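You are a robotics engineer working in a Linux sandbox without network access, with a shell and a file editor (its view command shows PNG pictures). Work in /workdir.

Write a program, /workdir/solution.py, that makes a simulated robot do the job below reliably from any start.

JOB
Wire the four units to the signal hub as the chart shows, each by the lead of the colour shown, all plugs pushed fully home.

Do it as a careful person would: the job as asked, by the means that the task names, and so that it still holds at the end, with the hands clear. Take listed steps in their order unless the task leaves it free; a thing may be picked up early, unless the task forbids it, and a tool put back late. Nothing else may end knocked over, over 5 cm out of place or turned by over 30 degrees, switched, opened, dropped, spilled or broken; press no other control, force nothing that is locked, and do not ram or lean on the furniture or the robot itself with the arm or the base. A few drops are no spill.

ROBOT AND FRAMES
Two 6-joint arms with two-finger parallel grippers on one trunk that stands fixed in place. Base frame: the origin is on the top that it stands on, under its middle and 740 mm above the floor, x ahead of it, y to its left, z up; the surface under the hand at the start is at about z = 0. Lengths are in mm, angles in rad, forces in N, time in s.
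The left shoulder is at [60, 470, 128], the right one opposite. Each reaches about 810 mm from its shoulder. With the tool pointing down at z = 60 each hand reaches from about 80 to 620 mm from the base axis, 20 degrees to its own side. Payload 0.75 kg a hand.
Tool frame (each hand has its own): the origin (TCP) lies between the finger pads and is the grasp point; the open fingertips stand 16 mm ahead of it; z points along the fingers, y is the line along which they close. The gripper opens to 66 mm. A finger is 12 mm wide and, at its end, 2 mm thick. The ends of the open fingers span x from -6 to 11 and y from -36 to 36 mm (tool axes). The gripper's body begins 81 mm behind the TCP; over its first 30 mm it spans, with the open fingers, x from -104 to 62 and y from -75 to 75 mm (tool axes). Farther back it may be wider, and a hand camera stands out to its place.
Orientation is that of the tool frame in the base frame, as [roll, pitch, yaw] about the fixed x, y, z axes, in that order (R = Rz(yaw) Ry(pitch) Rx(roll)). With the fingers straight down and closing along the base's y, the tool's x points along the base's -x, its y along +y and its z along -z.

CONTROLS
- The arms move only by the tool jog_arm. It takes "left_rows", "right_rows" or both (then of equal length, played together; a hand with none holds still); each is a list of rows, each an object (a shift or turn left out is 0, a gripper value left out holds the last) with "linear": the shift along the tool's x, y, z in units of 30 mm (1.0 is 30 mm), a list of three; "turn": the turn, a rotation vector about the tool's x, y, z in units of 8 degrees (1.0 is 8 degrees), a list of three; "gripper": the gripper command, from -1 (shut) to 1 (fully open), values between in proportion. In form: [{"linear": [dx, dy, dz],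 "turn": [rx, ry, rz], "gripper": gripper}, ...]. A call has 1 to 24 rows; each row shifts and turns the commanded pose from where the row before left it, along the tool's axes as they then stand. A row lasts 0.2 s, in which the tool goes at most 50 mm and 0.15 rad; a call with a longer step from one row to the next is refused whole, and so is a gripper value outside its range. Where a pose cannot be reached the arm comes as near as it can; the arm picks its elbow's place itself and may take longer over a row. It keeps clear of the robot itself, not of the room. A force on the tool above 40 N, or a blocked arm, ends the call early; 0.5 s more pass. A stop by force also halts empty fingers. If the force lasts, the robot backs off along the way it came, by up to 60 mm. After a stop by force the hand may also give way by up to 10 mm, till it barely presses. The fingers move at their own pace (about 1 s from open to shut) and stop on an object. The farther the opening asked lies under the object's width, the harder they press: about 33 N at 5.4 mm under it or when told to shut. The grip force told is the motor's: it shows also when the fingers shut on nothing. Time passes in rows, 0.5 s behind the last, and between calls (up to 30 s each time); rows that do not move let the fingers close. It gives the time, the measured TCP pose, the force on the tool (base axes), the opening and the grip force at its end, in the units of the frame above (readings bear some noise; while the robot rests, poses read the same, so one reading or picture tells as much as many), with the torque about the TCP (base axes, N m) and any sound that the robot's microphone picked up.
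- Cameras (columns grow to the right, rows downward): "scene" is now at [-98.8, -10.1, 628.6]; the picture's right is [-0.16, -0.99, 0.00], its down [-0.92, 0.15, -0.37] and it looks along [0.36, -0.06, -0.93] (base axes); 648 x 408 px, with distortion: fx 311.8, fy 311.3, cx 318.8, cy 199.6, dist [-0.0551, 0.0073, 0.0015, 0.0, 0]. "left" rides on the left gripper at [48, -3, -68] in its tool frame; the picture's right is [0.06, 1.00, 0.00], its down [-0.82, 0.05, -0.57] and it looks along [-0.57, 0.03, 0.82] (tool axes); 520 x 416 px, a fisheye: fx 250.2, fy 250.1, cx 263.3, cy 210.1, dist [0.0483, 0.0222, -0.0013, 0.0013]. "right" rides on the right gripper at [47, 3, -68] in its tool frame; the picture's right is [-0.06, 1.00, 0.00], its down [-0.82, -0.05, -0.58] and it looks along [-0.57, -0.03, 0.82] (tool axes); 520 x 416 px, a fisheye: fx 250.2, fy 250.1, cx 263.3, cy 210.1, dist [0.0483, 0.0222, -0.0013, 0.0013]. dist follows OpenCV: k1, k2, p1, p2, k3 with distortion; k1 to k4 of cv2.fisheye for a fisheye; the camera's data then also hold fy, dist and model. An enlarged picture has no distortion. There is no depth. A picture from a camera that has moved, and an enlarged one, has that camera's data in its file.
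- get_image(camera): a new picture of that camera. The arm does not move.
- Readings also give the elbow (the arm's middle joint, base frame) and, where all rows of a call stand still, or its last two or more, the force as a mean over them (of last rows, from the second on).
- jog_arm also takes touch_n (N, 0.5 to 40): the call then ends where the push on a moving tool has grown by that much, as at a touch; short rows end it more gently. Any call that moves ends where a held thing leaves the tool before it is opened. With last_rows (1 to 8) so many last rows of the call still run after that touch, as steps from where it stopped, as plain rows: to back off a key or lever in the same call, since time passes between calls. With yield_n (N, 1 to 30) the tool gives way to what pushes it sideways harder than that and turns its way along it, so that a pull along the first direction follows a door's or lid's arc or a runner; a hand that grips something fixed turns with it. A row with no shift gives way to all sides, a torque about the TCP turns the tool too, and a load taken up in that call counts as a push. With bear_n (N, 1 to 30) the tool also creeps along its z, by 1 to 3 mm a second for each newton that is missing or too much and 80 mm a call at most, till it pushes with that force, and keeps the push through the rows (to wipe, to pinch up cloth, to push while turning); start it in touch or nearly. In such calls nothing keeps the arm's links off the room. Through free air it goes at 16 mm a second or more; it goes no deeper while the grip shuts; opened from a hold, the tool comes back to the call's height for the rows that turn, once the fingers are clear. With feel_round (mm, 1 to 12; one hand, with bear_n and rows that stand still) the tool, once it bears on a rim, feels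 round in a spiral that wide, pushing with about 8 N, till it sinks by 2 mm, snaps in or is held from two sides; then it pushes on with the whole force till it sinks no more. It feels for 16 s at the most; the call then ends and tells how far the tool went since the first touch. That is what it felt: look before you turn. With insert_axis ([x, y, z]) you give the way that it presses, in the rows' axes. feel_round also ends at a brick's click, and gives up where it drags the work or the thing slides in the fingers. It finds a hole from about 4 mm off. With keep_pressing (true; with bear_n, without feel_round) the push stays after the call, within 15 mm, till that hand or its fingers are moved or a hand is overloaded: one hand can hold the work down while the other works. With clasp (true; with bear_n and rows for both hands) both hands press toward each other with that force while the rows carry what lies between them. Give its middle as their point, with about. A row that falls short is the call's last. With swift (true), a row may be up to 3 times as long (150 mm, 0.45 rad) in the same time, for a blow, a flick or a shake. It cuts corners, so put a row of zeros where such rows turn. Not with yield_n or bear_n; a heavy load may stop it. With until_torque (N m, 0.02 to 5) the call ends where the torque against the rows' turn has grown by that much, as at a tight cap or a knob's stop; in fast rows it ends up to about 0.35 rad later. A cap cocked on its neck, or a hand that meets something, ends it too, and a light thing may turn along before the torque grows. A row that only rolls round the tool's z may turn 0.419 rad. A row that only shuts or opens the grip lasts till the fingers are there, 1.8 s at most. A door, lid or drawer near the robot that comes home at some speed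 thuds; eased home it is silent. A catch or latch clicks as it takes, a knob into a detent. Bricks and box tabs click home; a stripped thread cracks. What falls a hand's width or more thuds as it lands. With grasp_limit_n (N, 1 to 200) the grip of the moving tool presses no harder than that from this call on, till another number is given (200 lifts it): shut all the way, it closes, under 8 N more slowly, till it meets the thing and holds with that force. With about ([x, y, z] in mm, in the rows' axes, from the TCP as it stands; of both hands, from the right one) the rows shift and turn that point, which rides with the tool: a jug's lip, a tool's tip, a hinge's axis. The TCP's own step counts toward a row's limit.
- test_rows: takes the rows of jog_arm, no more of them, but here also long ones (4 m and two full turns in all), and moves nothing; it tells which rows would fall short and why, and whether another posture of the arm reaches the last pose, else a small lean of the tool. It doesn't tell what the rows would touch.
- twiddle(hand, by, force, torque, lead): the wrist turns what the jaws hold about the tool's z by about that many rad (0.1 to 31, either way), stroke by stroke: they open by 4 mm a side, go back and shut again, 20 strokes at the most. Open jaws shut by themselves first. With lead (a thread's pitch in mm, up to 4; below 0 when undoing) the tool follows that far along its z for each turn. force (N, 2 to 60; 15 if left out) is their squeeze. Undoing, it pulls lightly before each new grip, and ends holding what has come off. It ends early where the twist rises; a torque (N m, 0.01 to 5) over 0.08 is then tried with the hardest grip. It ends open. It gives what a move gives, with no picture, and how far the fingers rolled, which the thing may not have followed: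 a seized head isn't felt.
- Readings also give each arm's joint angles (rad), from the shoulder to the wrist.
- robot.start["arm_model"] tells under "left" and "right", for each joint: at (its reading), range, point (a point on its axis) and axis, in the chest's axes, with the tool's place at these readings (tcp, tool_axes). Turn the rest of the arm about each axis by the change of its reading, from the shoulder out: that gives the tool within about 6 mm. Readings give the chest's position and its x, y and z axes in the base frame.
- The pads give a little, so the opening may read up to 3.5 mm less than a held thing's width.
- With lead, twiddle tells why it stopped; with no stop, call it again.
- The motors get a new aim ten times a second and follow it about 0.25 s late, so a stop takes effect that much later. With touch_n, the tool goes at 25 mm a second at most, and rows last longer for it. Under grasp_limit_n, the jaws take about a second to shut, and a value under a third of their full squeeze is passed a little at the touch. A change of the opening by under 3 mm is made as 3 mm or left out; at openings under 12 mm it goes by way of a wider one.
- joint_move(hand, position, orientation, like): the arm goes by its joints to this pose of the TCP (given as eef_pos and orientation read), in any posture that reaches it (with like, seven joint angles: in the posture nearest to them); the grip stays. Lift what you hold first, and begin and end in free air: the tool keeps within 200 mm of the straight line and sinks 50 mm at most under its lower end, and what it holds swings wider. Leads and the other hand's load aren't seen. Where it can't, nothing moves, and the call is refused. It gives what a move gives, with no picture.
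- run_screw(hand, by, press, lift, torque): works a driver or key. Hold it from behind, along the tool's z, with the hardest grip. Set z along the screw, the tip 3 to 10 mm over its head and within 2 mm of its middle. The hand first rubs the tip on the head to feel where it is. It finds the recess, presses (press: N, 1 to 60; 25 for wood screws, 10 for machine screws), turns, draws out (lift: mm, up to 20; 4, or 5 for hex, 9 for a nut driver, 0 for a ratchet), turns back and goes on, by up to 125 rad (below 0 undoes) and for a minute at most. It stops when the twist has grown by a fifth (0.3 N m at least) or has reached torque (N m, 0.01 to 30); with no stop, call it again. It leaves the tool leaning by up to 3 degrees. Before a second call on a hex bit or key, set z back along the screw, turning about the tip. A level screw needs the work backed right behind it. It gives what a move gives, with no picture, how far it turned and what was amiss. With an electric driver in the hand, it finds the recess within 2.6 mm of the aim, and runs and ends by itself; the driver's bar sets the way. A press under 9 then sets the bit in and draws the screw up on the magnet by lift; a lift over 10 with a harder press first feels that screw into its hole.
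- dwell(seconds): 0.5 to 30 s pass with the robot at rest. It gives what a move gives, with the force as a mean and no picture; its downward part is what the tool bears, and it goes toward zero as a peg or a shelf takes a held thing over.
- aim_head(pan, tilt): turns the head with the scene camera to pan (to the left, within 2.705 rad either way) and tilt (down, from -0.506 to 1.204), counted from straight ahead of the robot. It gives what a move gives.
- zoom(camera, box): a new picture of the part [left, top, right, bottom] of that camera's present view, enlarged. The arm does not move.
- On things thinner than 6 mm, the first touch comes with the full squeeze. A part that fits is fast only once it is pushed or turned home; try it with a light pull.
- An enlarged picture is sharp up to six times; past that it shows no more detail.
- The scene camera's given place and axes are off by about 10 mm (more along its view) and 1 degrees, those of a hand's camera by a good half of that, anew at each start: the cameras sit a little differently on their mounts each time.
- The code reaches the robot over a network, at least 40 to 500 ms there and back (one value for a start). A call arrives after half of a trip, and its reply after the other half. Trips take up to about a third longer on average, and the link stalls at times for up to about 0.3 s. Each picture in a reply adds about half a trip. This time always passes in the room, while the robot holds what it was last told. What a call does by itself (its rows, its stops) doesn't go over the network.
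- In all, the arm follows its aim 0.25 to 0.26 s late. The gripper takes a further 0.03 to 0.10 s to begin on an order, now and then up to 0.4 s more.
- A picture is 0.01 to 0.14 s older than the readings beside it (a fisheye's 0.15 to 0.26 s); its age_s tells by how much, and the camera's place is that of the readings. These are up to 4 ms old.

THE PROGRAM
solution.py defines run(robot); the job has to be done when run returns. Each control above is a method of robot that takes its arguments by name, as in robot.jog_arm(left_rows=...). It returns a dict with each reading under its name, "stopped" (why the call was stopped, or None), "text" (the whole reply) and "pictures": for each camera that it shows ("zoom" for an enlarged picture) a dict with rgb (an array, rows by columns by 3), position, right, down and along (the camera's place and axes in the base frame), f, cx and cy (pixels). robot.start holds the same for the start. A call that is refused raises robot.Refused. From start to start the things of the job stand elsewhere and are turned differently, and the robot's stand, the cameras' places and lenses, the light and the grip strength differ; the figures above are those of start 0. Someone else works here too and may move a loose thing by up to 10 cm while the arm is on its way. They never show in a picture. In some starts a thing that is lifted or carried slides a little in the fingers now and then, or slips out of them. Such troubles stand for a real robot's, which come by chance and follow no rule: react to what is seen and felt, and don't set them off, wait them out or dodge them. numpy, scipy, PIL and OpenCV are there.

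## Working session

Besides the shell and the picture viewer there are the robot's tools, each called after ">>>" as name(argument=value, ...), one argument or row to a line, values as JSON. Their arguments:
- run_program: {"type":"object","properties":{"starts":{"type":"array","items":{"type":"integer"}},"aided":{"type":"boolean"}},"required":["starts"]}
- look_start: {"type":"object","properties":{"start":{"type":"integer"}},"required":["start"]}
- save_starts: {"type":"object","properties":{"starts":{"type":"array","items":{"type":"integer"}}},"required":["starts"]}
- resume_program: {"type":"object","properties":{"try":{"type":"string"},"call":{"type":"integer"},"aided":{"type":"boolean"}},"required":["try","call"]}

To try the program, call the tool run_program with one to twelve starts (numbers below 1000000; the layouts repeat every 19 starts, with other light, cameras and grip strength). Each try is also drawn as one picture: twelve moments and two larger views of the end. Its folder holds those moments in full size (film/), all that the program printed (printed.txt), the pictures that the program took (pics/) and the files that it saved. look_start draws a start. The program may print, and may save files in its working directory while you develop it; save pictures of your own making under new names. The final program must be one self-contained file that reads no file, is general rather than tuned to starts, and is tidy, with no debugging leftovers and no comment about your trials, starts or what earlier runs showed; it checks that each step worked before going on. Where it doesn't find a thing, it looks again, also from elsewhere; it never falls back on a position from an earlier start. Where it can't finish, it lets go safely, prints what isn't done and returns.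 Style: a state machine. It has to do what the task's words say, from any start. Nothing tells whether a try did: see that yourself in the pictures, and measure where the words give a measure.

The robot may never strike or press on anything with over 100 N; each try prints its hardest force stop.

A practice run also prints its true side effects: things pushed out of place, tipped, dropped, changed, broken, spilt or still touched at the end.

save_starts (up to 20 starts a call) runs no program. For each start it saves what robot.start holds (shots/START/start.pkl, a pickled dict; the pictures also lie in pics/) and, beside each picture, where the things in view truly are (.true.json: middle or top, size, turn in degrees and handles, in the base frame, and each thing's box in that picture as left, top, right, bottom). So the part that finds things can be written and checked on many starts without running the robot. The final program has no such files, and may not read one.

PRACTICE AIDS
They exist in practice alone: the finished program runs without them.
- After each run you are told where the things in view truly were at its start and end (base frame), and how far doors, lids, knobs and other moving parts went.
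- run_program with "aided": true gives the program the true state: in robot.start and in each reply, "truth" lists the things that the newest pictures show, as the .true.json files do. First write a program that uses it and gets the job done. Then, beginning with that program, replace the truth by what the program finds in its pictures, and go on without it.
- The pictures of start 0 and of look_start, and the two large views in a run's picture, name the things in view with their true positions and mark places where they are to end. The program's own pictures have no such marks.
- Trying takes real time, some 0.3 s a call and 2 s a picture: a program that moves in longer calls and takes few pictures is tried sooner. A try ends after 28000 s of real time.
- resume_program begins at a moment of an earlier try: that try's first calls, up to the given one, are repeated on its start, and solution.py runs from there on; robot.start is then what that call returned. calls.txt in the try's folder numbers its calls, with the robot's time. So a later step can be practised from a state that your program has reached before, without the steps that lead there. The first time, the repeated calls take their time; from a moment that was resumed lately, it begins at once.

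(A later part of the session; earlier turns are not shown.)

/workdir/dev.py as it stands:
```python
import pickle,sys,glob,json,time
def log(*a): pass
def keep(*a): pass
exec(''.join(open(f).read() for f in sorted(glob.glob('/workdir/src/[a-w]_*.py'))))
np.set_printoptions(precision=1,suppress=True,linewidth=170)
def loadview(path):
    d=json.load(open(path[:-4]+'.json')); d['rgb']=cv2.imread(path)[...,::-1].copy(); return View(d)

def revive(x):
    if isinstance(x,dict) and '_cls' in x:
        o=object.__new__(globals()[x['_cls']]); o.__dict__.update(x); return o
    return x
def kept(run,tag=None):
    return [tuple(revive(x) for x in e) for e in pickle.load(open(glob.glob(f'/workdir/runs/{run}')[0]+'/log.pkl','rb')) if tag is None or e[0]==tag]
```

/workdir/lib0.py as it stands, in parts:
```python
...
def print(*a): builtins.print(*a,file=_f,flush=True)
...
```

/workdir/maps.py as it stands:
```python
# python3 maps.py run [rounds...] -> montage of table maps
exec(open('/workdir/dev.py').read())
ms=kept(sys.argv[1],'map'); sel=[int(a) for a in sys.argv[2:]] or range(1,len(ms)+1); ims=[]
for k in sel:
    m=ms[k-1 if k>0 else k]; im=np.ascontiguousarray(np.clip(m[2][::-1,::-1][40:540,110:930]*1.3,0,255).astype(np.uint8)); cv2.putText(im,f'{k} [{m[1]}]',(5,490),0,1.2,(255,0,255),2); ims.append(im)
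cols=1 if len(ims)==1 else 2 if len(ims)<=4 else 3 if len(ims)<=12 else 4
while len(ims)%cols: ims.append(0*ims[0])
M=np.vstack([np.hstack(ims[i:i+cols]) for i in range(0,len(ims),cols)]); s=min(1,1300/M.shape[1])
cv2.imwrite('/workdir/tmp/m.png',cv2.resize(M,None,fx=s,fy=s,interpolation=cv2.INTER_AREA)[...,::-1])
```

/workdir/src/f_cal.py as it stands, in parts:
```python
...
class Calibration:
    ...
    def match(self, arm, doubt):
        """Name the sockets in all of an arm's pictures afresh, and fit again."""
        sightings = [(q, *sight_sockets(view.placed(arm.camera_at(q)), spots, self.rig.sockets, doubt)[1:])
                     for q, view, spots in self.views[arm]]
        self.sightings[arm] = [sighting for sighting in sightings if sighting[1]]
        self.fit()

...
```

>>> run_program(
  starts=[31,33,35,24,29,36,21,26,32],
)

```text
start 31: the program ran to its end; ended at 816 s after 686 calls; force stops 0; side effects: none; picture: runs/032_start31/film.png
truly, at the start (base frame, mm): yellow jack lead middle [205.0, -271.0, 3.0]; yellow jack plug middle [142.0, -123.0, 8.0], turned 26.0 degrees; yellow jack plug middle [185.0, -112.0, 8.0], turned 21.0 degrees; red jack lead middle [153.0, 233.0, 3.0]; red jack plug middle [103.0, 80.0, 8.0], turned 166.0 degrees; red jack plug middle [147.0, 72.0, 8.0], turned -6.0 degrees; blue jack lead middle [296.0, -347.0, 3.0]; blue jack plug middle [263.0, -194.0, 8.0], turned -170.0 degrees; blue jack plug middle [306.0, -185.0, 8.0], turned -179.0 degrees; green jack lead middle [312.0, 246.0, 3.0]; green jack plug middle [249.0, 103.0, 8.0], turned 151.0 degrees; green jack plug middle [290.0, 85.0, 8.0], turned -22.0 degrees; wiring chart middle [561.0, -58.0, 133.0], turned -90.0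 degrees
truly, at the end (base frame, mm): yellow jack lead middle [221.0, 125.0, 16.0]; yellow jack plug middle [347.0, 305.0, 34.0], turned -87.0 degrees; yellow jack plug middle [348.0, -7.0, 34.0], turned 86.0 degrees; red jack lead middle [215.0, 62.0, 16.0]; red jack plug middle [348.0, -99.0, 34.0], turned 91.0 degrees; red jack plug middle [348.0, 175.0, 34.0], turned 89.0 degrees; blue jack lead middle [237.0, -103.0, 18.0]; blue jack plug middle [348.0, -235.0, 34.0], turned 86.0 degrees; blue jack plug middle [348.0, 39.0, 34.0], turned 89.0 degrees; green jack lead middle [217.0, -205.0, 23.0]; green jack plug middle [348.0, -53.0, 34.0], turned -92.0 degrees; green jack plug middle [348.0, -365.0, 34.0], turned 90.0 degrees; output hub middle [250.0, 575.0, 25.0], turned -90.0 degrees; large bearing middle [165.0, 620.0, 5.0], turned 180.0 degrees; three-armed cover middle [371.0, 630.0, 9.0], turned -90.0 degrees; lobed disc middle [250.0, 676.0, 9.0], turned -73.0 degrees
All plugs are home.

start 33: the program ran to its end; ended at 744 s after 671 calls; force stops 0; side effects: none; picture: runs/032_start33/film.png
truly, at the start (base frame, mm): yellow jack lead middle [85.0, -206.0, 3.0]; yellow jack plug middle [82.0, -45.0, 8.0], turned 4.0 degrees; yellow jack plug middle [126.0, -50.0, 8.0], turned -2.0 degrees; red jack lead middle [86.0, 225.0, 3.0]; red jack plug middle [133.0, 71.0, 8.0], turned -159.0 degrees; red jack plug middle [173.0, 90.0, 8.0], turned 29.0 degrees; blue jack lead middle [190.0, -207.0, 3.0]; blue jack plug middle [169.0, -48.0, 8.0], turned 174.0 degrees; blue jack plug middle [213.0, -48.0, 8.0], turned 157.0 degrees; green jack lead middle [319.0, 179.0, 3.0]; green jack plug middle [255.0, 43.0, 8.0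], turned 138.0 degrees; green jack plug middle [292.0, 19.0, 8.0], turned -31.0 degrees; wiring chart middle [558.0, -43.0, 133.0], turned -89.0 degrees
truly, at the end (base frame, mm): yellow jack lead middle [213.0, 150.0, 18.0]; yellow jack plug middle [348.0, 305.0, 34.0], turned -93.0 degrees; yellow jack plug middle [348.0, -7.0, 34.0], turned 90.0 degrees; red jack lead middle [226.0, 38.0, 18.0]; red jack plug middle [348.0, 175.0, 34.0], turned -91.0 degrees; red jack plug middle [348.0, -99.0, 34.0], turned 87.0 degrees; blue jack lead middle [211.0, -103.0, 13.0]; blue jack plug middle [347.0, 39.0, 34.0], turned 86.0 degrees; blue jack plug middle [348.0, -235.0, 34.0], turned 88.0 degrees; green jack lead middle [247.0, -211.0, 16.0]; green jack plug middle [348.0, -365.0, 34.0], turned -91.0 degrees; green jack plug middle [348.0, -53.0, 34.0], turned 91.0 degrees; output hub middle [250.0, 575.0, 25.0], turned -90.0 degrees; large bearing middle [165.0, 620.0, 5.0], turned 180.0 degrees; three-armed cover middle [371.0, 630.0, 9.0], turned -90.0 degrees; lobed disc middle [250.0, 676.0, 9.0], turned -73.0 degrees
All plugs are home.

start 35: the program ran to its end; ended at 1089 s after 731 calls; force stops 1, the hardest at 44 N; side effects: none; picture: runs/032_start35/film.png
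truly, at the start (base frame, mm): yellow jack lead middle [137.0, -176.0, 3.0]; yellow jack plug middle [107.0, -14.0, 8.0], turned 30.0 degrees; yellow jack plug middle [151.0, -19.0, 8.0], turned 10.0 degrees; red jack lead middle [224.0, 314.0, 3.0]; red jack plug middle [128.0, 185.0, 8.0], turned 147.0 degrees; red jack plug middle [166.0, 164.0, 8.0], turned -25.0 degrees; blue jack lead middle [212.0, -278.0, 3.0]; blue jack plug middle [224.0, -121.0, 8.0], turned 164.0 degrees; blue jack plug middle [266.0, -123.0, 8.0], turned -5.0 degrees; green jack lead middle [303.0, 201.0, 3.0]; green jack plug middle [256.0, 47.0, 8.0], turned 159.0 degrees; green jack plug middle [300.0, 40.0, 8.0], turned -6.0 degrees; wiring chart middle [560.0, 0.0, 133.0], turned -89.0 degrees
truly, at the end (base frame, mm): yellow jack lead middle [200.0, -70.0, 14.0]; yellow jack plug middle [50.0, 44.0, 8.0], turned 40.0 degrees; yellow jack plug middle [348.0, 43.0, 34.0], turned -89.0 degrees; red jack lead middle [206.0, 89.0, 14.0]; red jack plug middle [348.0, -49.0, 34.0], turned -91.0 degrees; red jack plug middle [348.0, 225.0, 34.0], turned -99.0 degrees; blue jack lead middle [212.0, -73.0, 14.0]; blue jack plug middle [348.0, 89.0, 34.0], turned 76.0 degrees; blue jack plug middle [348.0, -185.0, 34.0], turned 88.0 degrees; green jack lead middle [219.0, -141.0, 15.0]; green jack plug middle [348.0, -315.0, 34.0], turned -89.0 degrees; green jack plug middle [348.0, -3.0, 34.0], turned 92.0 degrees; output hub middle [250.0, 625.0, 25.0], turned -90.0 degrees; large bearing middle [165.0, 670.0, 5.0], turned 180.0 degrees; three-armed cover middle [371.0, 680.0, 9.0], turned -90.0 degrees
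Setback: the plug lies badly in the fingers.
Setback: the right arm was held up on its way.
Setback: the fingers are 0.0 mm apart and do not hold what they should.
Setback: the left arm was held up on its way.
Setback: the left arm was held up on its way.
Setback: the left arm was held up on its way.
Setback: the left arm was held up on its way.
Setback: the left arm was held up on its way.
Setback: the left arm was held up on its way.
Setback: the left arm was held up on its way.
Setback: the left arm was held up on its way.
Setback: the left arm was held up on its way.
Setback: the left arm was held up on its way.
Setback: the left arm was held up on its way.
Setback: the left arm was held up on its way.
Setback: the left arm was held up on its way.
Setback: the left arm was held up on its way.
Setback: the left arm was held up on its way.
Setback: the left arm was held up on its way.
Setback: the left arm was held up on its way.
Setback: the left arm was held up on its way.
Setback: the left arm was held up on its way.
Setback: the left arm was held up on its way.
Setback: the left arm was held up on its way.
Setback: the left arm was held up on its way.
Setback: the left arm was held up on its way.
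Setback: the left arm was held up on its way.
Setback: the left arm was held up on its way.
Setback: the left arm was held up on its way.
Setback: the left arm was held up on its way.
Not done: the yellow lead's unit end.

start 24: the program ran to its end; ended at 809 s after 755 calls; force stops 0; side effects: none; picture: runs/032_start24/film.png
truly, at the start (base frame, mm): yellow jack lead middle [66.0, -170.0, 3.0]; yellow jack plug middle [96.0, -12.0, 8.0], turned -8.0 degrees; yellow jack plug middle [138.0, -26.0, 8.0], turned -14.0 degrees; red jack lead middle [34.0, 245.0, 3.0]; red jack plug middle [91.0, 94.0, 8.0], turned -155.0 degrees; red jack plug middle [130.0, 115.0, 8.0], turned 33.0 degrees; blue jack lead middle [195.0, -185.0, 3.0]; blue jack plug middle [205.0, -25.0, 8.0], turned 163.0 degrees; blue jack plug middle [248.0, -34.0, 8.0], turned 146.0 degrees; green jack lead middle [309.0, 346.0, 3.0]; green jack plug middle [273.0, 192.0, 8.0], turned 164.0 degrees; green jack plug middle [317.0, 184.0, 8.0], turned -10.0 degrees; wiring chart middle [558.0, -85.0, 133.0], turned -93.0 degrees
truly, at the end (base frame, mm): yellow jack lead middle [251.0, 199.0, 25.0]; yellow jack plug middle [348.0, 355.0, 34.0], turned -93.0 degrees; yellow jack plug middle [348.0, 43.0, 34.0], turned -91.0 degrees; red jack lead middle [206.0, 95.0, 20.0]; red jack plug middle [347.0, -49.0, 34.0], turned 89.0 degrees; red jack plug middle [348.0, 225.0, 34.0], turned 91.0 degrees; blue jack lead middle [221.0, -35.0, 20.0]; blue jack plug middle [348.0, -185.0, 34.0], turned 85.0 degrees; blue jack plug middle [348.0, 89.0, 34.0], turned -90.0 degrees; green jack lead middle [245.0, -154.0, 16.0]; green jack plug middle [348.0, -3.0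, 34.0], turned 91.0 degrees; green jack plug middle [348.0, -315.0, 34.0], turned 91.0 degrees; output hub middle [250.0, 625.0, 25.0], turned -90.0 degrees; large bearing middle [165.0, 670.0, 5.0], turned 180.0 degrees; three-armed cover middle [371.0, 680.0, 9.0], turned -90.0 degrees; lobed disc middle [250.0, 726.0, 9.0], turned -73.0 degrees
Setback: the hands' views of the sockets do not agree.
Setback: a cable rides on the plug.
All plugs are home.

start 29: the program ran to its end; ended at 1240 s after 977 calls; force stops 1, the hardest at 41 N; side effects: none; picture: runs/032_start29/film.png
truly, at the start (base frame, mm): yellow jack lead middle [165.0, -160.0, 3.0]; yellow jack plug middle [165.0, 1.0, 8.0], turned 2.0 degrees; yellow jack plug middle [209.0, -5.0, 8.0], turned -3.0 degrees; red jack lead middle [267.0, 286.0, 5.0]; red jack plug middle [172.0, 157.0, 8.0], turned -28.0 degrees; red jack plug middle [209.0, 134.0, 8.0], turned -166.0 degrees; blue jack lead middle [316.0, -168.0, 3.0]; blue jack plug middle [262.0, -17.0, 8.0], turned -174.0 degrees; blue jack plug middle [305.0, -8.0, 8.0], turned 169.0 degrees; green jack lead middle [255.0, 245.0, 4.0]; green jack plug middle [312.0, 94.0, 8.0], turned -154.0 degrees; green jack plug middle [350.0, 117.0, 8.0], turned 27.0 degrees; wiring chart middle [616.0, 26.0, 133.0], turned -90.0 degrees
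truly, at the end (base frame, mm): yellow jack lead middle [318.0, 145.0, 24.0]; yellow jack plug middle [397.0, 354.0, 34.0], turned -89.0 degrees; yellow jack plug middle [398.0, 43.0, 34.0], turned -89.0 degrees; red jack lead middle [272.0, 124.0, 19.0]; red jack plug middle [398.0, 225.0, 34.0], turned 90.0 degrees; red jack plug middle [398.0, -49.0, 34.0], turned 88.0 degrees; blue jack lead middle [265.0, -64.0, 18.0]; blue jack plug middle [398.0, 89.0, 34.0], turned 89.0 degrees; blue jack plug middle [398.0, -185.0, 34.0], turned -60.0 degrees; green jack lead middle [311.0, -122.0, 26.0]; green jack plug middle [398.0, -315.0, 34.0], turned 92.0 degrees; green jack plug middle [396.0, -3.0, 34.0], turned 91.0 degrees; output hub middle [300.0, 625.0, 25.0], turned -90.0 degrees; large bearing middle [215.0, 670.0, 5.0], turned 180.0 degrees; lobed disc middle [300.0, 726.0, 9.0], turned -73.0 degrees; three-armed cover middle [421.0, 680.0, 9.0], turned -90.0 degrees
Setback: a cable rides on the plug.
Setback: the green plug does not show where it was seen.
Setback: the fingers are 17.5 mm apart and do not hold what they should.
Setback: the fingers are 0.7 mm apart and do not hold what they should.
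Setback: a cable rides on the plug.
Setback: the left arm was held up on its way.
Setback: the red plug points the other way.
Setback: the red plug points the other way.
Setback: the red plug does not show where it was seen.
Setback: the red plug points the other way.
Setback: the fingers are 0.0 mm apart and do not hold what they should.
Setback: a cable rides on the plug.
Setback: the fingers are 0.7 mm apart and do not hold what they should.
All plugs are home.

start 36: the program ran to its end; ended at 970 s after 718 calls; force stops 0; side effects: none; picture: runs/032_start36/film.png
truly, at the start (base frame, mm): yellow jack lead middle [140.0, -234.0, 3.0]; yellow jack plug middle [171.0, -76.0, 8.0], turned -8.0 degrees; yellow jack plug middle [212.0, -91.0, 8.0], turned -14.0 degrees; red jack lead middle [173.0, 229.0, 4.0]; red jack plug middle [131.0, 67.0, 8.0], turned 172.0 degrees; red jack plug middle [166.0, 78.0, 8.0], turned -16.0 degrees; blue jack lead middle [318.0, -299.0, 3.0]; blue jack plug middle [291.0, -140.0, 8.0], turned 176.0 degrees; blue jack plug middle [335.0, -139.0, 8.0], turned 159.0 degrees; green jack lead middle [194.0, 245.0, 6.0]; green jack plug middle [225.0, 86.0, 7.0], turned 13.0 degrees; green jack plug middle [266.0, 102.0, 7.0], turned 20.0 degrees; wiring chart middle [609.0, 31.0, 133.0], turned -90.0 degrees
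truly, at the end (base frame, mm): yellow jack lead middle [289.0, 176.0, 17.0]; yellow jack plug middle [398.0, 355.0, 34.0], turned -90.0 degrees; yellow jack plug middle [398.0, 43.0, 34.0], turned -89.0 degrees; red jack lead middle [318.0, 61.0, 24.0]; red jack plug middle [398.0, -49.0, 34.0], turned 90.0 degrees; red jack plug middle [398.0, 225.0, 34.0], turned 89.0 degrees; blue jack lead middle [280.0, -47.0, 12.0]; blue jack plug middle [398.0, -185.0, 34.0], turned 73.0 degrees; blue jack plug middle [398.0, 89.0, 34.0], turned -80.0 degrees; green jack lead middle [321.0, -104.0, 26.0]; green jack plug middle [398.0, -315.0, 34.0], turned -92.0 degrees; green jack plug middle [398.0, -3.0, 34.0], turned 92.0 degrees; output hub middle [300.0, 625.0, 25.0], turned -90.0 degrees; large bearing middle [215.0, 670.0, 5.0], turned 180.0 degrees; lobed disc middle [300.0, 726.0, 9.0], turned -73.0 degrees; three-armed cover middle [421.0, 680.0, 9.0], turned -90.0 degrees
Setback: the fingers are 2.8 mm apart and do not hold what they should.
Setback: a cable rides on the plug.
Setback: the yellow plug does not show where it was seen.
All plugs are home.

start 21: the program ran to its end; ended at 998 s after 772 calls; force stops 2, the hardest at 40 N; side effects: none; picture: runs/032_start21/film.png
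truly, at the start (base frame, mm): yellow jack lead middle [97.0, -169.0, 3.0]; yellow jack plug middle [144.0, -15.0, 8.0], turned -14.0 degrees; yellow jack plug middle [184.0, -34.0, 8.0], turned -19.0 degrees; red jack lead middle [242.0, 214.0, 5.0]; red jack plug middle [139.0, 96.0, 7.0], turned -28.0 degrees; red jack plug middle [172.0, 65.0, 7.0], turned -33.0 degrees; blue jack lead middle [361.0, -180.0, 3.0]; blue jack plug middle [283.0, -49.0, 8.0], turned -146.0 degrees; blue jack plug middle [318.0, -23.0, 8.0], turned 176.0 degrees; green jack lead middle [219.0, 211.0, 4.0]; green jack plug middle [280.0, 63.0, 7.0], turned 29.0 degrees; green jack plug middle [320.0, 85.0, 7.0], turned 31.0 degrees; wiring chart middle [600.0, -11.0, 133.0], turned -91.0 degrees
truly, at the end (base frame, mm): yellow jack lead middle [334.0, 195.0, 20.0]; yellow jack plug middle [398.0, 43.0, 34.0], turned 90.0 degrees; yellow jack plug middle [398.0, 355.0, 34.0], turned -93.0 degrees; red jack lead middle [328.0, 46.0, 30.0]; red jack plug middle [397.0, -49.0, 34.0], turned 89.0 degrees; red jack plug middle [397.0, 225.0, 34.0], turned 91.0 degrees; blue jack lead middle [281.0, -51.0, 14.0]; blue jack plug middle [398.0, -185.0, 34.0], turned 18.0 degrees; blue jack plug middle [398.0, 89.0, 34.0], turned 90.0 degrees; green jack lead middle [271.0, -136.0, 16.0]; green jack plug middle [397.0, -315.0, 34.0], turned -91.0 degrees; green jack plug middle [397.0, -3.0, 34.0], turned 98.0 degrees; output hub middle [300.0, 625.0, 25.0], turned -90.0 degrees; large bearing middle [215.0, 670.0, 5.0], turned 180.0 degrees; lobed disc middle [300.0, 726.0, 9.0], turned -73.0 degrees; three-armed cover middle [421.0, 680.0, 9.0], turned -90.0 degrees
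Setback: the fingers are 15.1 mm apart and do not hold what they should.
Setback: the yellow plug points the other way.
Setback: the right arm was held up on its way.
Setback: the red plug does not show where it was seen.
Setback: the left arm cannot reach [295.  16.  53.].
Setback: the right arm was held up on its way.
All plugs are home.

start 26: the program ran to its end; ended at 890 s after 600 calls; force stops 0; side effects: none; picture: runs/032_start26/film.png
truly, at the start (base frame, mm): yellow jack lead middle [155.0, -175.0, 3.0]; yellow jack plug middle [103.0, -23.0, 8.0], turned 21.0 degrees; yellow jack plug middle [146.0, -14.0, 8.0], turned 16.0 degrees; red jack lead middle [188.0, 242.0, 5.0]; red jack plug middle [108.0, 101.0, 7.0], turned 157.0 degrees; red jack plug middle [146.0, 88.0, 7.0], turned 157.0 degrees; blue jack lead middle [308.0, -225.0, 3.0]; blue jack plug middle [236.0, -87.0, 8.0], turned -153.0 degrees; blue jack plug middle [274.0, -66.0, 8.0], turned -166.0 degrees; green jack lead middle [228.0, 241.0, 5.0]; green jack plug middle [248.0, 79.0, 7.0], turned 7.0 degrees; green jack plug middle [287.0, 94.0, 7.0], turned 13.0 degrees; wiring chart middle [552.0, 47.0, 133.0], turned -89.0 degrees
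truly, at the end (base frame, mm): yellow jack lead middle [161.0, -49.0, 9.0]; yellow jack plug middle [348.0, 43.0, 34.0], turned 90.0 degrees; yellow jack plug middle [247.0, -114.0, 8.0], turned -44.0 degrees; red jack lead middle [268.0, -53.0, 8.0]; red jack plug middle [149.0, -157.0, 16.0], turned 172.0 degrees; red jack plug middle [170.0, -171.0, 12.0], turned -93.0 degrees; blue jack lead middle [215.0, -80.0, 15.0]; blue jack plug middle [347.0, 89.0, 34.0], turned 80.0 degrees; blue jack plug middle [348.0, -185.0, 34.0], turned 90.0 degrees; green jack lead middle [252.0, -151.0, 25.0]; green jack plug middle [347.0, -3.0, 34.0], turned 92.0 degrees; green jack plug middle [348.0, -315.0, 34.0], turned -90.0 degrees; output hub middle [250.0, 625.0, 25.0], turned -90.0 degrees; large bearing middle [165.0, 670.0, 5.0], turned 180.0 degrees; three-armed cover middle [371.0, 680.0, 9.0], turned -90.0 degrees; lobed disc middle [250.0, 726.0, 9.0], turned -73.0 degrees
Setback: the green plug does not show where it was seen.
Setback: the green plug does not show where it was seen.
Setback: the fingers are 0.0 mm apart and do not hold what they should.
Setback: the green plug does not show where it was seen.
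Setback: the left arm was held up on its way.
Setback: the fingers are 13.9 mm apart and do not hold what they should.
Setback: the right arm was held up on its way.
Setback: the right arm was held up on its way.
Setback: the right arm was held up on its way.
Setback: the right arm was held up on its way.
Setback: the right arm was held up on its way.
Setback: the right arm was held up on its way.
Setback: the right arm was held up on its way.
Setback: the right arm was held up on its way.
Setback: the right arm was held up on its way.
Setback: the right arm was held up on its way.
Setback: the right arm was held up on its way.
Setback: the right arm was held up on its way.
Setback: the right arm was held up on its way.
Setback: the right arm was held up on its way.
Setback: the right arm was held up on its way.
Setback: the right arm was held up on its way.
Setback: the right arm was held up on its way.
Setback: the right arm was held up on its way.
Setback: the right arm was held up on its way.
Setback: the right arm was held up on its way.
Setback: the right arm was held up on its way.
Setback: the right arm was held up on its way.
Setback: the right arm was held up on its way.
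Setback: the right arm was held up on its way.
Not done: the red lead's hub end, the yellow lead's unit end, the red lead's unit end.

start 32: the program ran to its end; ended at 768 s after 682 calls; force stops 1, the hardest at 40 N; side effects: none; picture: runs/032_start32/film.png
truly, at the start (base frame, mm): yellow jack lead middle [189.0, -164.0, 3.0]; yellow jack plug middle [145.0, -10.0, 8.0], turned 18.0 degrees; yellow jack plug middle [188.0, -4.0, 8.0], turned 13.0 degrees; red jack lead middle [219.0, 274.0, 3.0]; red jack plug middle [191.0, 115.0, 8.0], turned 174.0 degrees; red jack plug middle [235.0, 113.0, 8.0], turned 2.0 degrees; blue jack lead middle [329.0, -172.0, 3.0]; blue jack plug middle [247.0, -34.0, 8.0], turned -163.0 degrees; blue jack plug middle [287.0, -16.0, 8.0], turned -179.0 degrees; green jack lead middle [364.0, 316.0, 3.0]; green jack plug middle [289.0, 187.0, 8.0], turned 131.0 degrees; green jack plug middle [324.0, 159.0, 8.0], turned -37.0 degrees; wiring chart middle [615.0, -54.0, 133.0], turned -88.0 degrees
truly, at the end (base frame, mm): yellow jack lead middle [280.0, 198.0, 24.0]; yellow jack plug middle [396.0, 43.0, 34.0], turned -85.0 degrees; yellow jack plug middle [398.0, 355.0, 34.0], turned 90.0 degrees; red jack lead middle [257.0, 89.0, 14.0]; red jack plug middle [398.0, -49.0, 34.0], turned -94.0 degrees; red jack plug middle [398.0, 225.0, 34.0], turned -93.0 degrees; blue jack lead middle [257.0, -41.0, 12.0]; blue jack plug middle [398.0, 89.0, 34.0], turned 84.0 degrees; blue jack plug middle [396.0, -185.0, 34.0], turned -43.0 degrees; green jack lead middle [290.0, -157.0, 18.0]; green jack plug middle [398.0, -3.0, 34.0], turned 91.0 degrees; green jack plug middle [398.0, -315.0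, 34.0], turned 89.0 degrees; output hub middle [300.0, 625.0, 25.0], turned -90.0 degrees; large bearing middle [215.0, 670.0, 5.0], turned 180.0 degrees; lobed disc middle [300.0, 726.0, 9.0], turned -73.0 degrees; three-armed cover middle [421.0, 680.0, 9.0], turned -90.0 degrees
Setback: the left arm was held up on its way.
Setback: the left arm was held up on its way.
All plugs are home.
```

```bash
cd /workdir; python3 summ.py 032 | cut -c1-700; python3 - <<'E'
exec(open('/workdir/dev.py').read())
np.set_printoptions(precision=2,suppress=True)
import re
for r in ('032_start35','032_start26','032_start32','032_start21'):
    cs=[int(re.match(r'\[(\d+)',l)[1]) for l in open(f'runs/{r}/out.txt') if 'held up' in l][:4]
    print(r,cs)
    for e in kept(r,'jog'):
        if any(c-2<=e[1]<=c for c in cs[:3]): print(e[1],e[2],e[3],e[4],e[5],e[7])
E
```

```text
start21 All plugs are home. 
    | Rblu>6 e0 snap 14 | Rblu>N <178:None ['heard: thud']> | Lblu>0(22,-13,-30,0) e0 snap 14 | Lgre>2 e0 snap 17 | Rgre>7 <<314:fingers are 15.1 mm apart and >> | Rgre>7(22,0,0,-12) e0 snap 14 | Lyel>1 <<382:yellow plug points other w>> | Ryel>N(22,0,0,-7) <403:40N> <<404:right arm was held up on its w>> | Ryel>N(24,0,0,-55) | Lyel>1 e1 snap 17 | Lyel>4(22,13,0,0) e0 snap 11 | Lred>N(24,0,0,-55) | Rred>3 e1 snap 17 | Lred>5(12,0,0,0) <<652:red plug does not show where i>> | Lred>5(22,-13,0,0) <<662:left arm cannot reach [295.  1>> | Rred>N(24,0,0,-55) <680:40N> <<681:right arm was held up on its w>> | Rred>N(22,0,0,5) | Lred>5 e0 snap 14
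start24 All plugs are home. 
    <<95:hands' views of sockets do>> | Lgre>2(22,0,15,0) e0 snap 17 | Lgre>N(22,0,0,-12) | Rgre>7(22,13,0,0) e0 snap 14 | Rblu>6 e0 snap 14 | Lblu>0(12,-13,0,0) <<413:a cable rides on plug>> | Rblu>N(24,0,0,-55) | Lblu>0(22,0,0,-12) e0 snap 20 | Lred>5 e0 snap 14 | Lred>3 e2 snap 26 | Ryel>1 e4 snap 26 | Lyel>4 e0 snap 14
start26 Not done: the red lead's hub end, the yellow lead's unit end, the red lead's unit end. 
    | Rblu>6 e0 snap 14 | Rblu>N | Lblu>0 e0 snap 17 | Lgre>2 e1 snap 17 | Lgre>N(24,0,0,-55) | Rgre>7 <<319:green plug does not show where>> | Rgre>7(22,0,15,0) <<329:green plug does not show where>> | Lgre>N(24,0,0,-55) <<343:fingers are 0.0 mm apart and d>> | Rgre>7(12,0,0,5) <<353:green plug does not show where>> | Lgre>N(24,0,0,-55) <<368:left arm was held up on its wa>> | Rgre>7(22,-13,0,-7) e0 snap 14 | Ryel>1 e1 snap 26 | Ryel>N(24,0,0,-55) <522:None ['heard: thud']> <<522:fingers are 13.9 mm apart and >> <523:None ["right hand out of reach, approached as far as the arm can> <<525:right arm was held up on its w>> <<528:right arm was held up on its w>> <<531:right arm was held up on i
start29 All plugs are home. 
    | Rblu>6 e0 snap 14 | Rblu>N | Lblu>0 e0 snap 17 | Lgre>2 e2 snap 23 | Rgre>7(22,0,30,0) <<320:a cable rides on plug>> | Lgre>N(24,0,0,-55) | Rgre>7(22,0,30,0) <<349:green plug does not show where>> | Rgre>7(22,0,15,0) <<372:fingers are 17.5 mm apart and >> | Lgre>N(24,0,0,-55) <<384:fingers are 0.7 mm apart and d>> | Rgre>7(32,0,-15,-12) <<404:a cable rides on plug>> | Lgre>N(24,0,0,-55) <420:40N> <<421:left arm was held up on its wa>> | Lgre>N(22,0,0,11) | Rgre>7 e1 snap 20 | Ryel>N | Lyel>1(22,0,-15,0) e0 snap 17 | Lyel>4(22,13,30,0) e4 snap 14 | Lred>5 <<708:red plug points other way>> | Lred>5(22,0,0,-7)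 <<719:red plug points other way>> | Lred>N(24,-8,0,-55) | Lred>5 <<747:red plug
start31 All plugs are home. 
    | Rblu>6(22,0,-15,0) e0 snap 14 | Rblu>0(12,-13,-15,5) e0 snap 23 | Lgre>2 e2 snap 20 | Lgre>N(22,0,0,-12) | Rgre>7 e0 snap 14 | Ryel>1 e1 snap 17 | Ryel>N | Lyel>4 e0 snap 14 | Lred>N(24,0,0,-55) | Lred>5 e6 snap 26 | Lred>N(22,0,0,-12) | Rred>3(22,0,15,0) e0 snap 17
start32 All plugs are home. 
    | Rblu>6 e0 snap 14 | Rblu>N | Lblu>0 e1 snap 17 | Lgre>2 e0 snap 17 | Lgre>N | Rgre>7 e0 snap 14 | Lred>5 e0 snap 17 | Lred>N | Rred>3 e0 snap 17 | Lyel>1(22,0,-15,0) e0 snap 14 | Lyel>4(22,0,-15,5) <593:40N> <<594:left arm was held up on its wa>> | Lyel>N(24,0,0,-55) <<608:left arm was held up on its wa>> | Lyel>4 e0 snap 14
start33 All plugs are home. 
    | Lgre>2(22,13,0,0) e6 26 | PRESS snap 20 | Rgre>7 e0 snap 14 | Rblu>6 e0 snap 14 | Rblu>0 e0 snap 20 | Lred>5(22,0,0,-12) e0 snap 17 | Lred>N | Rred>3(22,0,15,0) e0 snap 17 | Ryel>1(22,0,0,-12) e0 snap 26 | Lyel>4(12,13,0,0) e2 snap 20
start35 Not done: the yellow lead's unit end. 
    | Rblu>6 e0 snap 14 | Rblu>N | Lblu>0 e0 snap 17 | Lgre>2(12,0,0,0) <<247:plug lies badly in fingers>> | Lgre>2 e0 snap 17 | Rgre>7 e4 snap 17 | Lred>5 e0 snap 20 | Lred>3 e0 26 | PRESS snap 11 | Ryel>1 e0 snap 20 | Ryel>N(24,0,0,-55) <614:40N> <<615:right arm was held up on its w>> | Lyel>4(22,13,30,-12) <629:None ["left hand out of reach, approached as far as the arm can:> <630:None ["left hand out of reach, approached as far as the arm can:> <634:None ["left hand out of reach, approached as far as the arm can:> <635:None ["left hand out of reach, approached as far as the arm can:> <637:None ["left hand out of reach, approached as far as the arm can:> <638:None ["left hand out of reach
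start36 All plugs are home. 
    | Rblu>6 e0 snap 14 | Rblu>N(22,-13,-15,0) | Lblu>0 e0 snap 14 | Lgre>2 e0 snap 17 | Rgre>7 e0 snap 14 | Lyel>1(12,-13,-30,5) <<379:fingers are 2.8 mm apart and d>> | Ryel>N <<403:a cable rides on plug>> | Ryel>N(24,0,0,-55) | Lyel>1 e0 snap 17 | Lyel>4(12,13,15,-7) <<505:yellow plug does not show wher>> | Lyel>4(12,13,0,0) e0 snap 17 | Rred>3 e0 snap 17 | Lred>5(22,0,0,-7) e0 snap 14
032_start35 [615, 646, 650, 653]
613 right [ 0.97  0.11  2.22  0.49  0.58 -1.11] [ 0.98  0.12  2.2   0.51  0.55 -1.09] [14.3 27.2 -1.2] 2.3
614 right [ 0.97 -0.02  2.15  0.35  0.77 -0.94] [ 0.97  0.01  2.13  0.41  0.67 -0.95] [ 7.4 15.3 -3.9] 2.0
615 right [ 0.97  0.    2.12  0.41  0.67 -0.95] [ 0.97  0.02  2.13  0.42  0.67 -0.95] [ 7.4 16.1 -3.5] 2.0
644 left [ 1.4   0.49  1.79  0.63  0.96 -2.49] [ 1.34  0.4   1.72  0.57  1.05 -2.42] [0.5 2.2 1.9] 26.1
645 left [ 1.19  0.3   1.42  0.5   1.46 -2.37] [ 1.13  0.28  1.28  0.5   1.57 -2.31] [-5.2 10.1 -3.5] 26.1
646 left [ 1.13  0.27  1.27  0.5   1.57 -2.31] [ 1.07  0.29  1.08  0.5   1.71 -2.25] [-4.9  8.7 -4.8] 26.1
648 left [ 0.22 -0.6   1.92  0.07  1.79  0.23] [ 0.46 -0.49  1.76  0.18  1.82 -0.16] [ 5.1 -3.4  3.3] 26.1
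649 left [ 0.22 -0.6   1.92  0.07  1.79  0.23] [ 0.13 -0.54  1.76  0.11  1.9   0.21] [ 3.1 -1.2 -2. ] 26.1
650 left [ 0.13 -0.55  1.75  0.11  1.9   0.21] [ 0.03 -0.49  1.58  0.16  2.01  0.18] [-4.2 -0.2 -7. ] 26.1
032_start26 [368, 525, 528, 531]
366 left [ 1.41  0.3   1.99 -0.59  0.61  1.2 ] [ 1.41  0.3   1.98 -0.59  0.61  1.2 ] [-1.8  0.9  5. ] 1.6
367 left [ 1.54  0.17  2.13 -0.64  0.63  1.37] [ 1.43  0.19  2.09 -0.67  0.62  1.37] [ 25.6 -28.1  -2.8] 1.6
368 left [ 1.43  0.18  2.08 -0.67  0.62  1.36] [ 1.41  0.19  2.09 -0.68  0.61  1.36] [ 5.6 -5.  -2.9] 1.6
523 right [ 1.29  0.08  2.37 -0.55  0.42  1.02] [ 1.29  0.06  2.34 -0.55  0.41  1.02] [1.1 1.6 0.3] 26.4
524 right [ 1.31 -0.21  2.14 -0.31  0.83  0.74] [ 1.31 -0.27  2.25 -0.33  0.73  0.76] [ 0.2  0.1 -5.9] 26.4
525 right [ 1.31 -0.28  2.24 -0.33  0.73  0.76] [ 1.3  -0.34  2.33 -0.35  0.65  0.79] [2.1 6.6 1.2] 26.4
526 right [ 1.31 -0.28  2.24 -0.33  0.73  0.76] [ 1.3  -0.34  2.33 -0.36  0.65  0.79] [2.8 7.7 0.5] 26.4
527 right [ 1.34 -0.44  1.99 -0.27  1.06  0.66] [ 1.33 -0.55  2.12 -0.27  0.98  0.66] [ 0.8  1.4 -5.5] 26.4
528 right [ 1.33 -0.56  2.11 -0.27  0.98  0.66] [ 1.32 -0.66  2.21 -0.27  0.92  0.66] [0.5 5.8 4. ] 26.4
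032_start32 [594, 608]
593 left [ 0.61 -0.46  2.53 -0.3   0.68  0.76] [ 1.2   0.26  1.7  -0.16  1.23  2.25] [-3.3  8.8 -1. ] 0.0
594 left [ 1.2   0.25  1.69 -0.16  1.23  2.25] [ 1.2   0.26  1.69 -0.16  1.24  2.25] [-3.7  9.2 -1.8] 0.0
606 left [ 1.53  0.17  2.19 -0.57  0.71  1.68] [ 1.53  0.17  2.18 -0.56  0.72  1.68] [-0.7  1.6  9.9] 3.4
607 left [ 1.72  0.1   2.22 -0.54  0.8   1.83] [ 1.6   0.12  2.21 -0.58  0.8   1.82] [ 24.3 -18.   -2. ] 3.4
608 left [ 1.6   0.11  2.2  -0.58  0.8   1.82] [ 1.58  0.12  2.21 -0.59  0.8   1.82] [4.6 3.1 1.2] 3.4
032_start21 [404, 681]
403 right [ 1.21  0.7   1.   -0.04  1.12  0.22] [ 1.08  0.59  1.29 -0.1   1.07  0.25] [ 7.2  8.1 -2.3] 13.5
404 right [ 1.08  0.57  1.28 -0.11  1.06  0.25] [ 1.08  0.59  1.3  -0.11  1.06  0.26] [ 7.7  8.3 -2.1] 13.5
679 right [ 0.77  0.33  1.87  0.55  0.79 -1.28] [ 0.8   0.34  1.85  0.55  0.77 -1.3 ] [15.5 23.8 -0.9] 5.2
680 right [ 0.77  0.22  1.8   0.47  0.95 -1.17] [ 0.79  0.28  1.79  0.5   0.89 -1.24] [ 3.7  8.6 -6.3] 5.2
681 right [ 0.79  0.26  1.78  0.5   0.89 -1.24] [ 0.79  0.28  1.79  0.5   0.89 -1.24] [ 6.3 10.5 -5.3] 4.4
```

```bash
cd /workdir && grep -h "out of reach" runs/032_start35/out.txt | head -3 | cut -c1-520;  grep -h "out of reach" runs/032_start26/out.txt | head -2 | cut -c1-520; python3 - <<'E'
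exec(open('/workdir/dev.py').read())
np.set_printoptions(precision=2,suppress=True)
for r,a,b in (('032_start35',627,636),('032_start26',520,523)):
    for e in kept(r,'jog'):
        if a<=e[1]<=b: print(e[1],e[2],e[3],e[4],e[5],e[7])
E
grep -E "TASK" runs/032_start35/out.txt | tail -1 | cut -c1-200; grep -E "TASK" runs/032_start26/out.txt | tail -1 | cut -c1-330; awk -F'[][]' '$2>=510 && $2<=523' runs/032_start26/out.txt | cut -c1-140 | grep -v "plugs\|option"; python3 maps.py 032_start26 5 6 7 11 12 -1
```

```text
[629]    REPLY None ["left hand out of reach, approached as far as the arm can: row 3 (row 3: the arm would meet the robot's body; short by 9.0 mm and 0.017 rad)"]
[630]    REPLY None ["left hand out of reach, approached as far as the arm can: row 1 (row 1: the arm would meet the robot's body; short by 8.0 mm and 0.017 rad)"]
[634]    REPLY None ["left hand out of reach, approached as far as the arm can: row 1 (row 1: the arm would meet the robot's body; short by 10.0 mm and 0.017 rad)"]
[523]    REPLY None ["right hand out of reach, approached as far as the arm can: row 1 (row 1: the arm can't take that pose from this posture; short by 0.0 mm and 0.07 rad)"]
629 left [ 1.36  0.4   1.72  0.57  1.05 -2.42] [ 1.34  0.4   1.7   0.57  1.08 -2.4 ] [ 0.7 -1.3  3.6] 33.5
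630 left [ 1.37  0.4   1.74  0.56  1.02 -2.43] [ 1.34  0.4   1.69  0.57  1.08 -2.4 ] [ 0.7 -1.4  2.1] 33.5
631 left [ 1.38  0.37  1.77  0.56  1.   -2.44] [ 1.35  0.4   1.71  0.56  1.06 -2.41] [ 1.9 -9.1 -2.8] 33.5
634 left [ 1.37  0.41  1.78  0.57  0.98 -2.46] [ 1.35  0.4   1.72  0.56  1.06 -2.41] [ 1.8 -7.2 -1.9] 33.5
635 left [ 1.37  0.43  1.78  0.59  0.98 -2.47] [ 1.35  0.4   1.72  0.56  1.06 -2.41] [ 1.8 -9.1 -1.8] 33.5
636 left [ 1.35  0.45  1.78  0.6   0.98 -2.48] [ 1.33  0.4   1.72  0.57  1.06 -2.42] [ 0.9 -3.1  3.1] 33.5
520 right [ 1.29  0.08  2.36 -0.56  0.41  1.03] [ 1.29  0.06  2.34 -0.55  0.4   1.05] [-0.3  4.9 18.3] 32.2
521 right [ 1.29  0.08  2.37 -0.55  0.42  1.02] [ 1.3   0.06  2.35 -0.56  0.4   1.05] [-1.1  4.3 20.3] 32.2
522 right [ 1.29  0.08  2.37 -0.55  0.42  1.02] [ 1.3   0.06  2.35 -0.55  0.41  1.01] [-0.8  3.  20.4] 13.9
523 right [ 1.29  0.08  2.37 -0.55  0.42  1.02] [ 1.29  0.06  2.34 -0.55  0.41  1.02] [1.1 1.6 0.3] 26.4
[623] TASK left Plug(colour='yellow', centre=array([59. , 39.5,  7.5]), axis=array([-0.7,  0.7,  0. ])) Grasp(tilt=22.0, roll=13.0, skew=30.0, ahead=-12.0) 4 None
[511] TASK right Plug(colour='yellow', centre=array([ 245.4, -111.5,    3.3]), axis=array([0.8, 0.6, 0. ])) Grasp(tilt=24.0, roll=0.0, skew=0.0, ahead=-55.0) None Plug(colour='yellow', centre=array([234.9, 106.6,   7.5]), axis=array([0.8, 0.6, 0. ]))
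[511] ROUND 13 home [0, 1, 2, 6, 7] {0: 31.5, 1: 32.0, 2: 32.0, 6: 32.5, 7: 32.5}
[511] SWEEP 4 False
[511] TASK right Plug(colour='yellow', centre=array([ 245.4, -111.5,    3.3]), axis=array([0.8, 0.6, 0. ])) Grasp(tilt=24.0, roll=0.0, skew=
[511] STATE pick
[517] settle 4 [1.2 0.1 1. ]
[521] settle 4 [0.1 3.6 3.3]
[522]    REPLY None ['heard: thud']
[522] grip 13.9 True
[522] SETBACK the fingers are 13.9 mm apart and do not hold what they should
[522] STATE recover
[522] STATE withdraw
[523]    REPLY None ["right hand out of reach, approached as far as the arm can: row 1 (row 1: the arm can't take that pose from this postur
```

View /workdir/tmp/m.png

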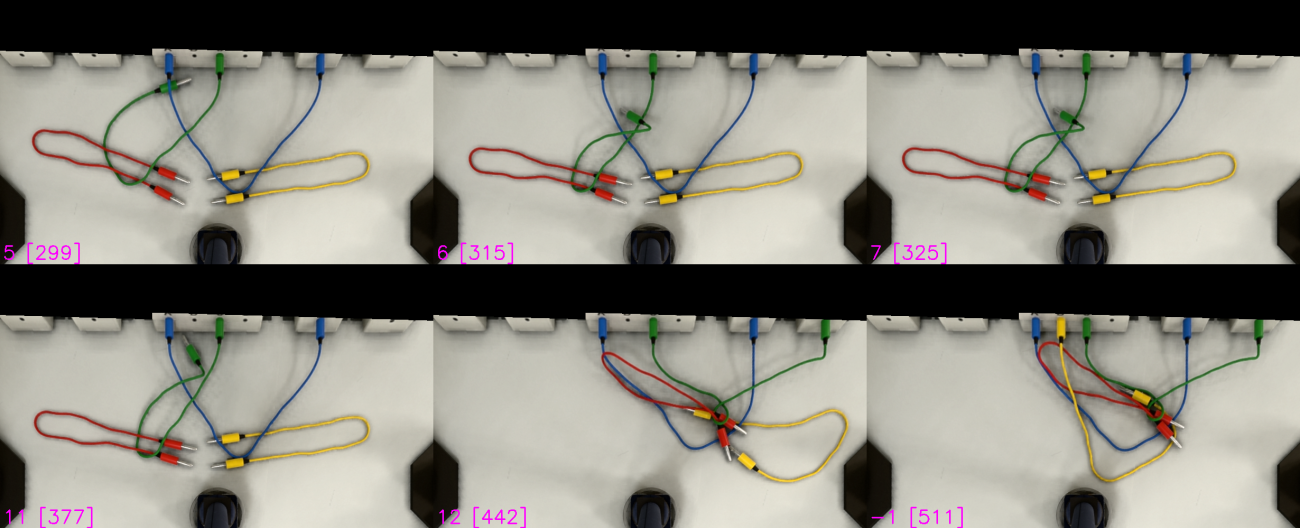

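```bash
cd /workdir && python3 - <<'E'
exec(open('/workdir/dev.py').read())
import os
ims={}
for d in sorted(glob.glob('runs/0[23]*_start*')):
    n=int(d.split('start')[1])%19
    if n in ims or not os.path.exists(d+'/log.pkl') or int(d[5:8])<21 or int(d[5:8]) in (22,23,24): continue
    try: ms=kept(d[5:],'map')
    except Exception as e: continue
    if ms and ms[0][1]<260:
        im=ms[0][2][::-1,::-1][60:540,110:930].astype(float); im=np.ascontiguousarray(np.clip(im*200/np.percentile(im,80),0,255).astype(np.uint8)); cv2.putText(im,str(n),(5,470),0,1.8,(255,0,255),3); ims[n]=im
print(sorted(ims))
L=[ims[k] for k in sorted(ims)]
while len(L)%4: L.append(0*L[0])
M=np.vstack([np.hstack(L[i:i+4]) for i in range(0,len(L),4)])
cv2.imwrite('tmp/m.png',cv2.resize(M,None,fx=0.46,fy=0.46,interpolation=cv2.INTER_AREA)[...,::-1])
E
```

```text
[0, 1, 2, 3, 4, 5, 7, 8, 9, 10, 11, 12, 13, 14, 15, 16, 17, 18]
```

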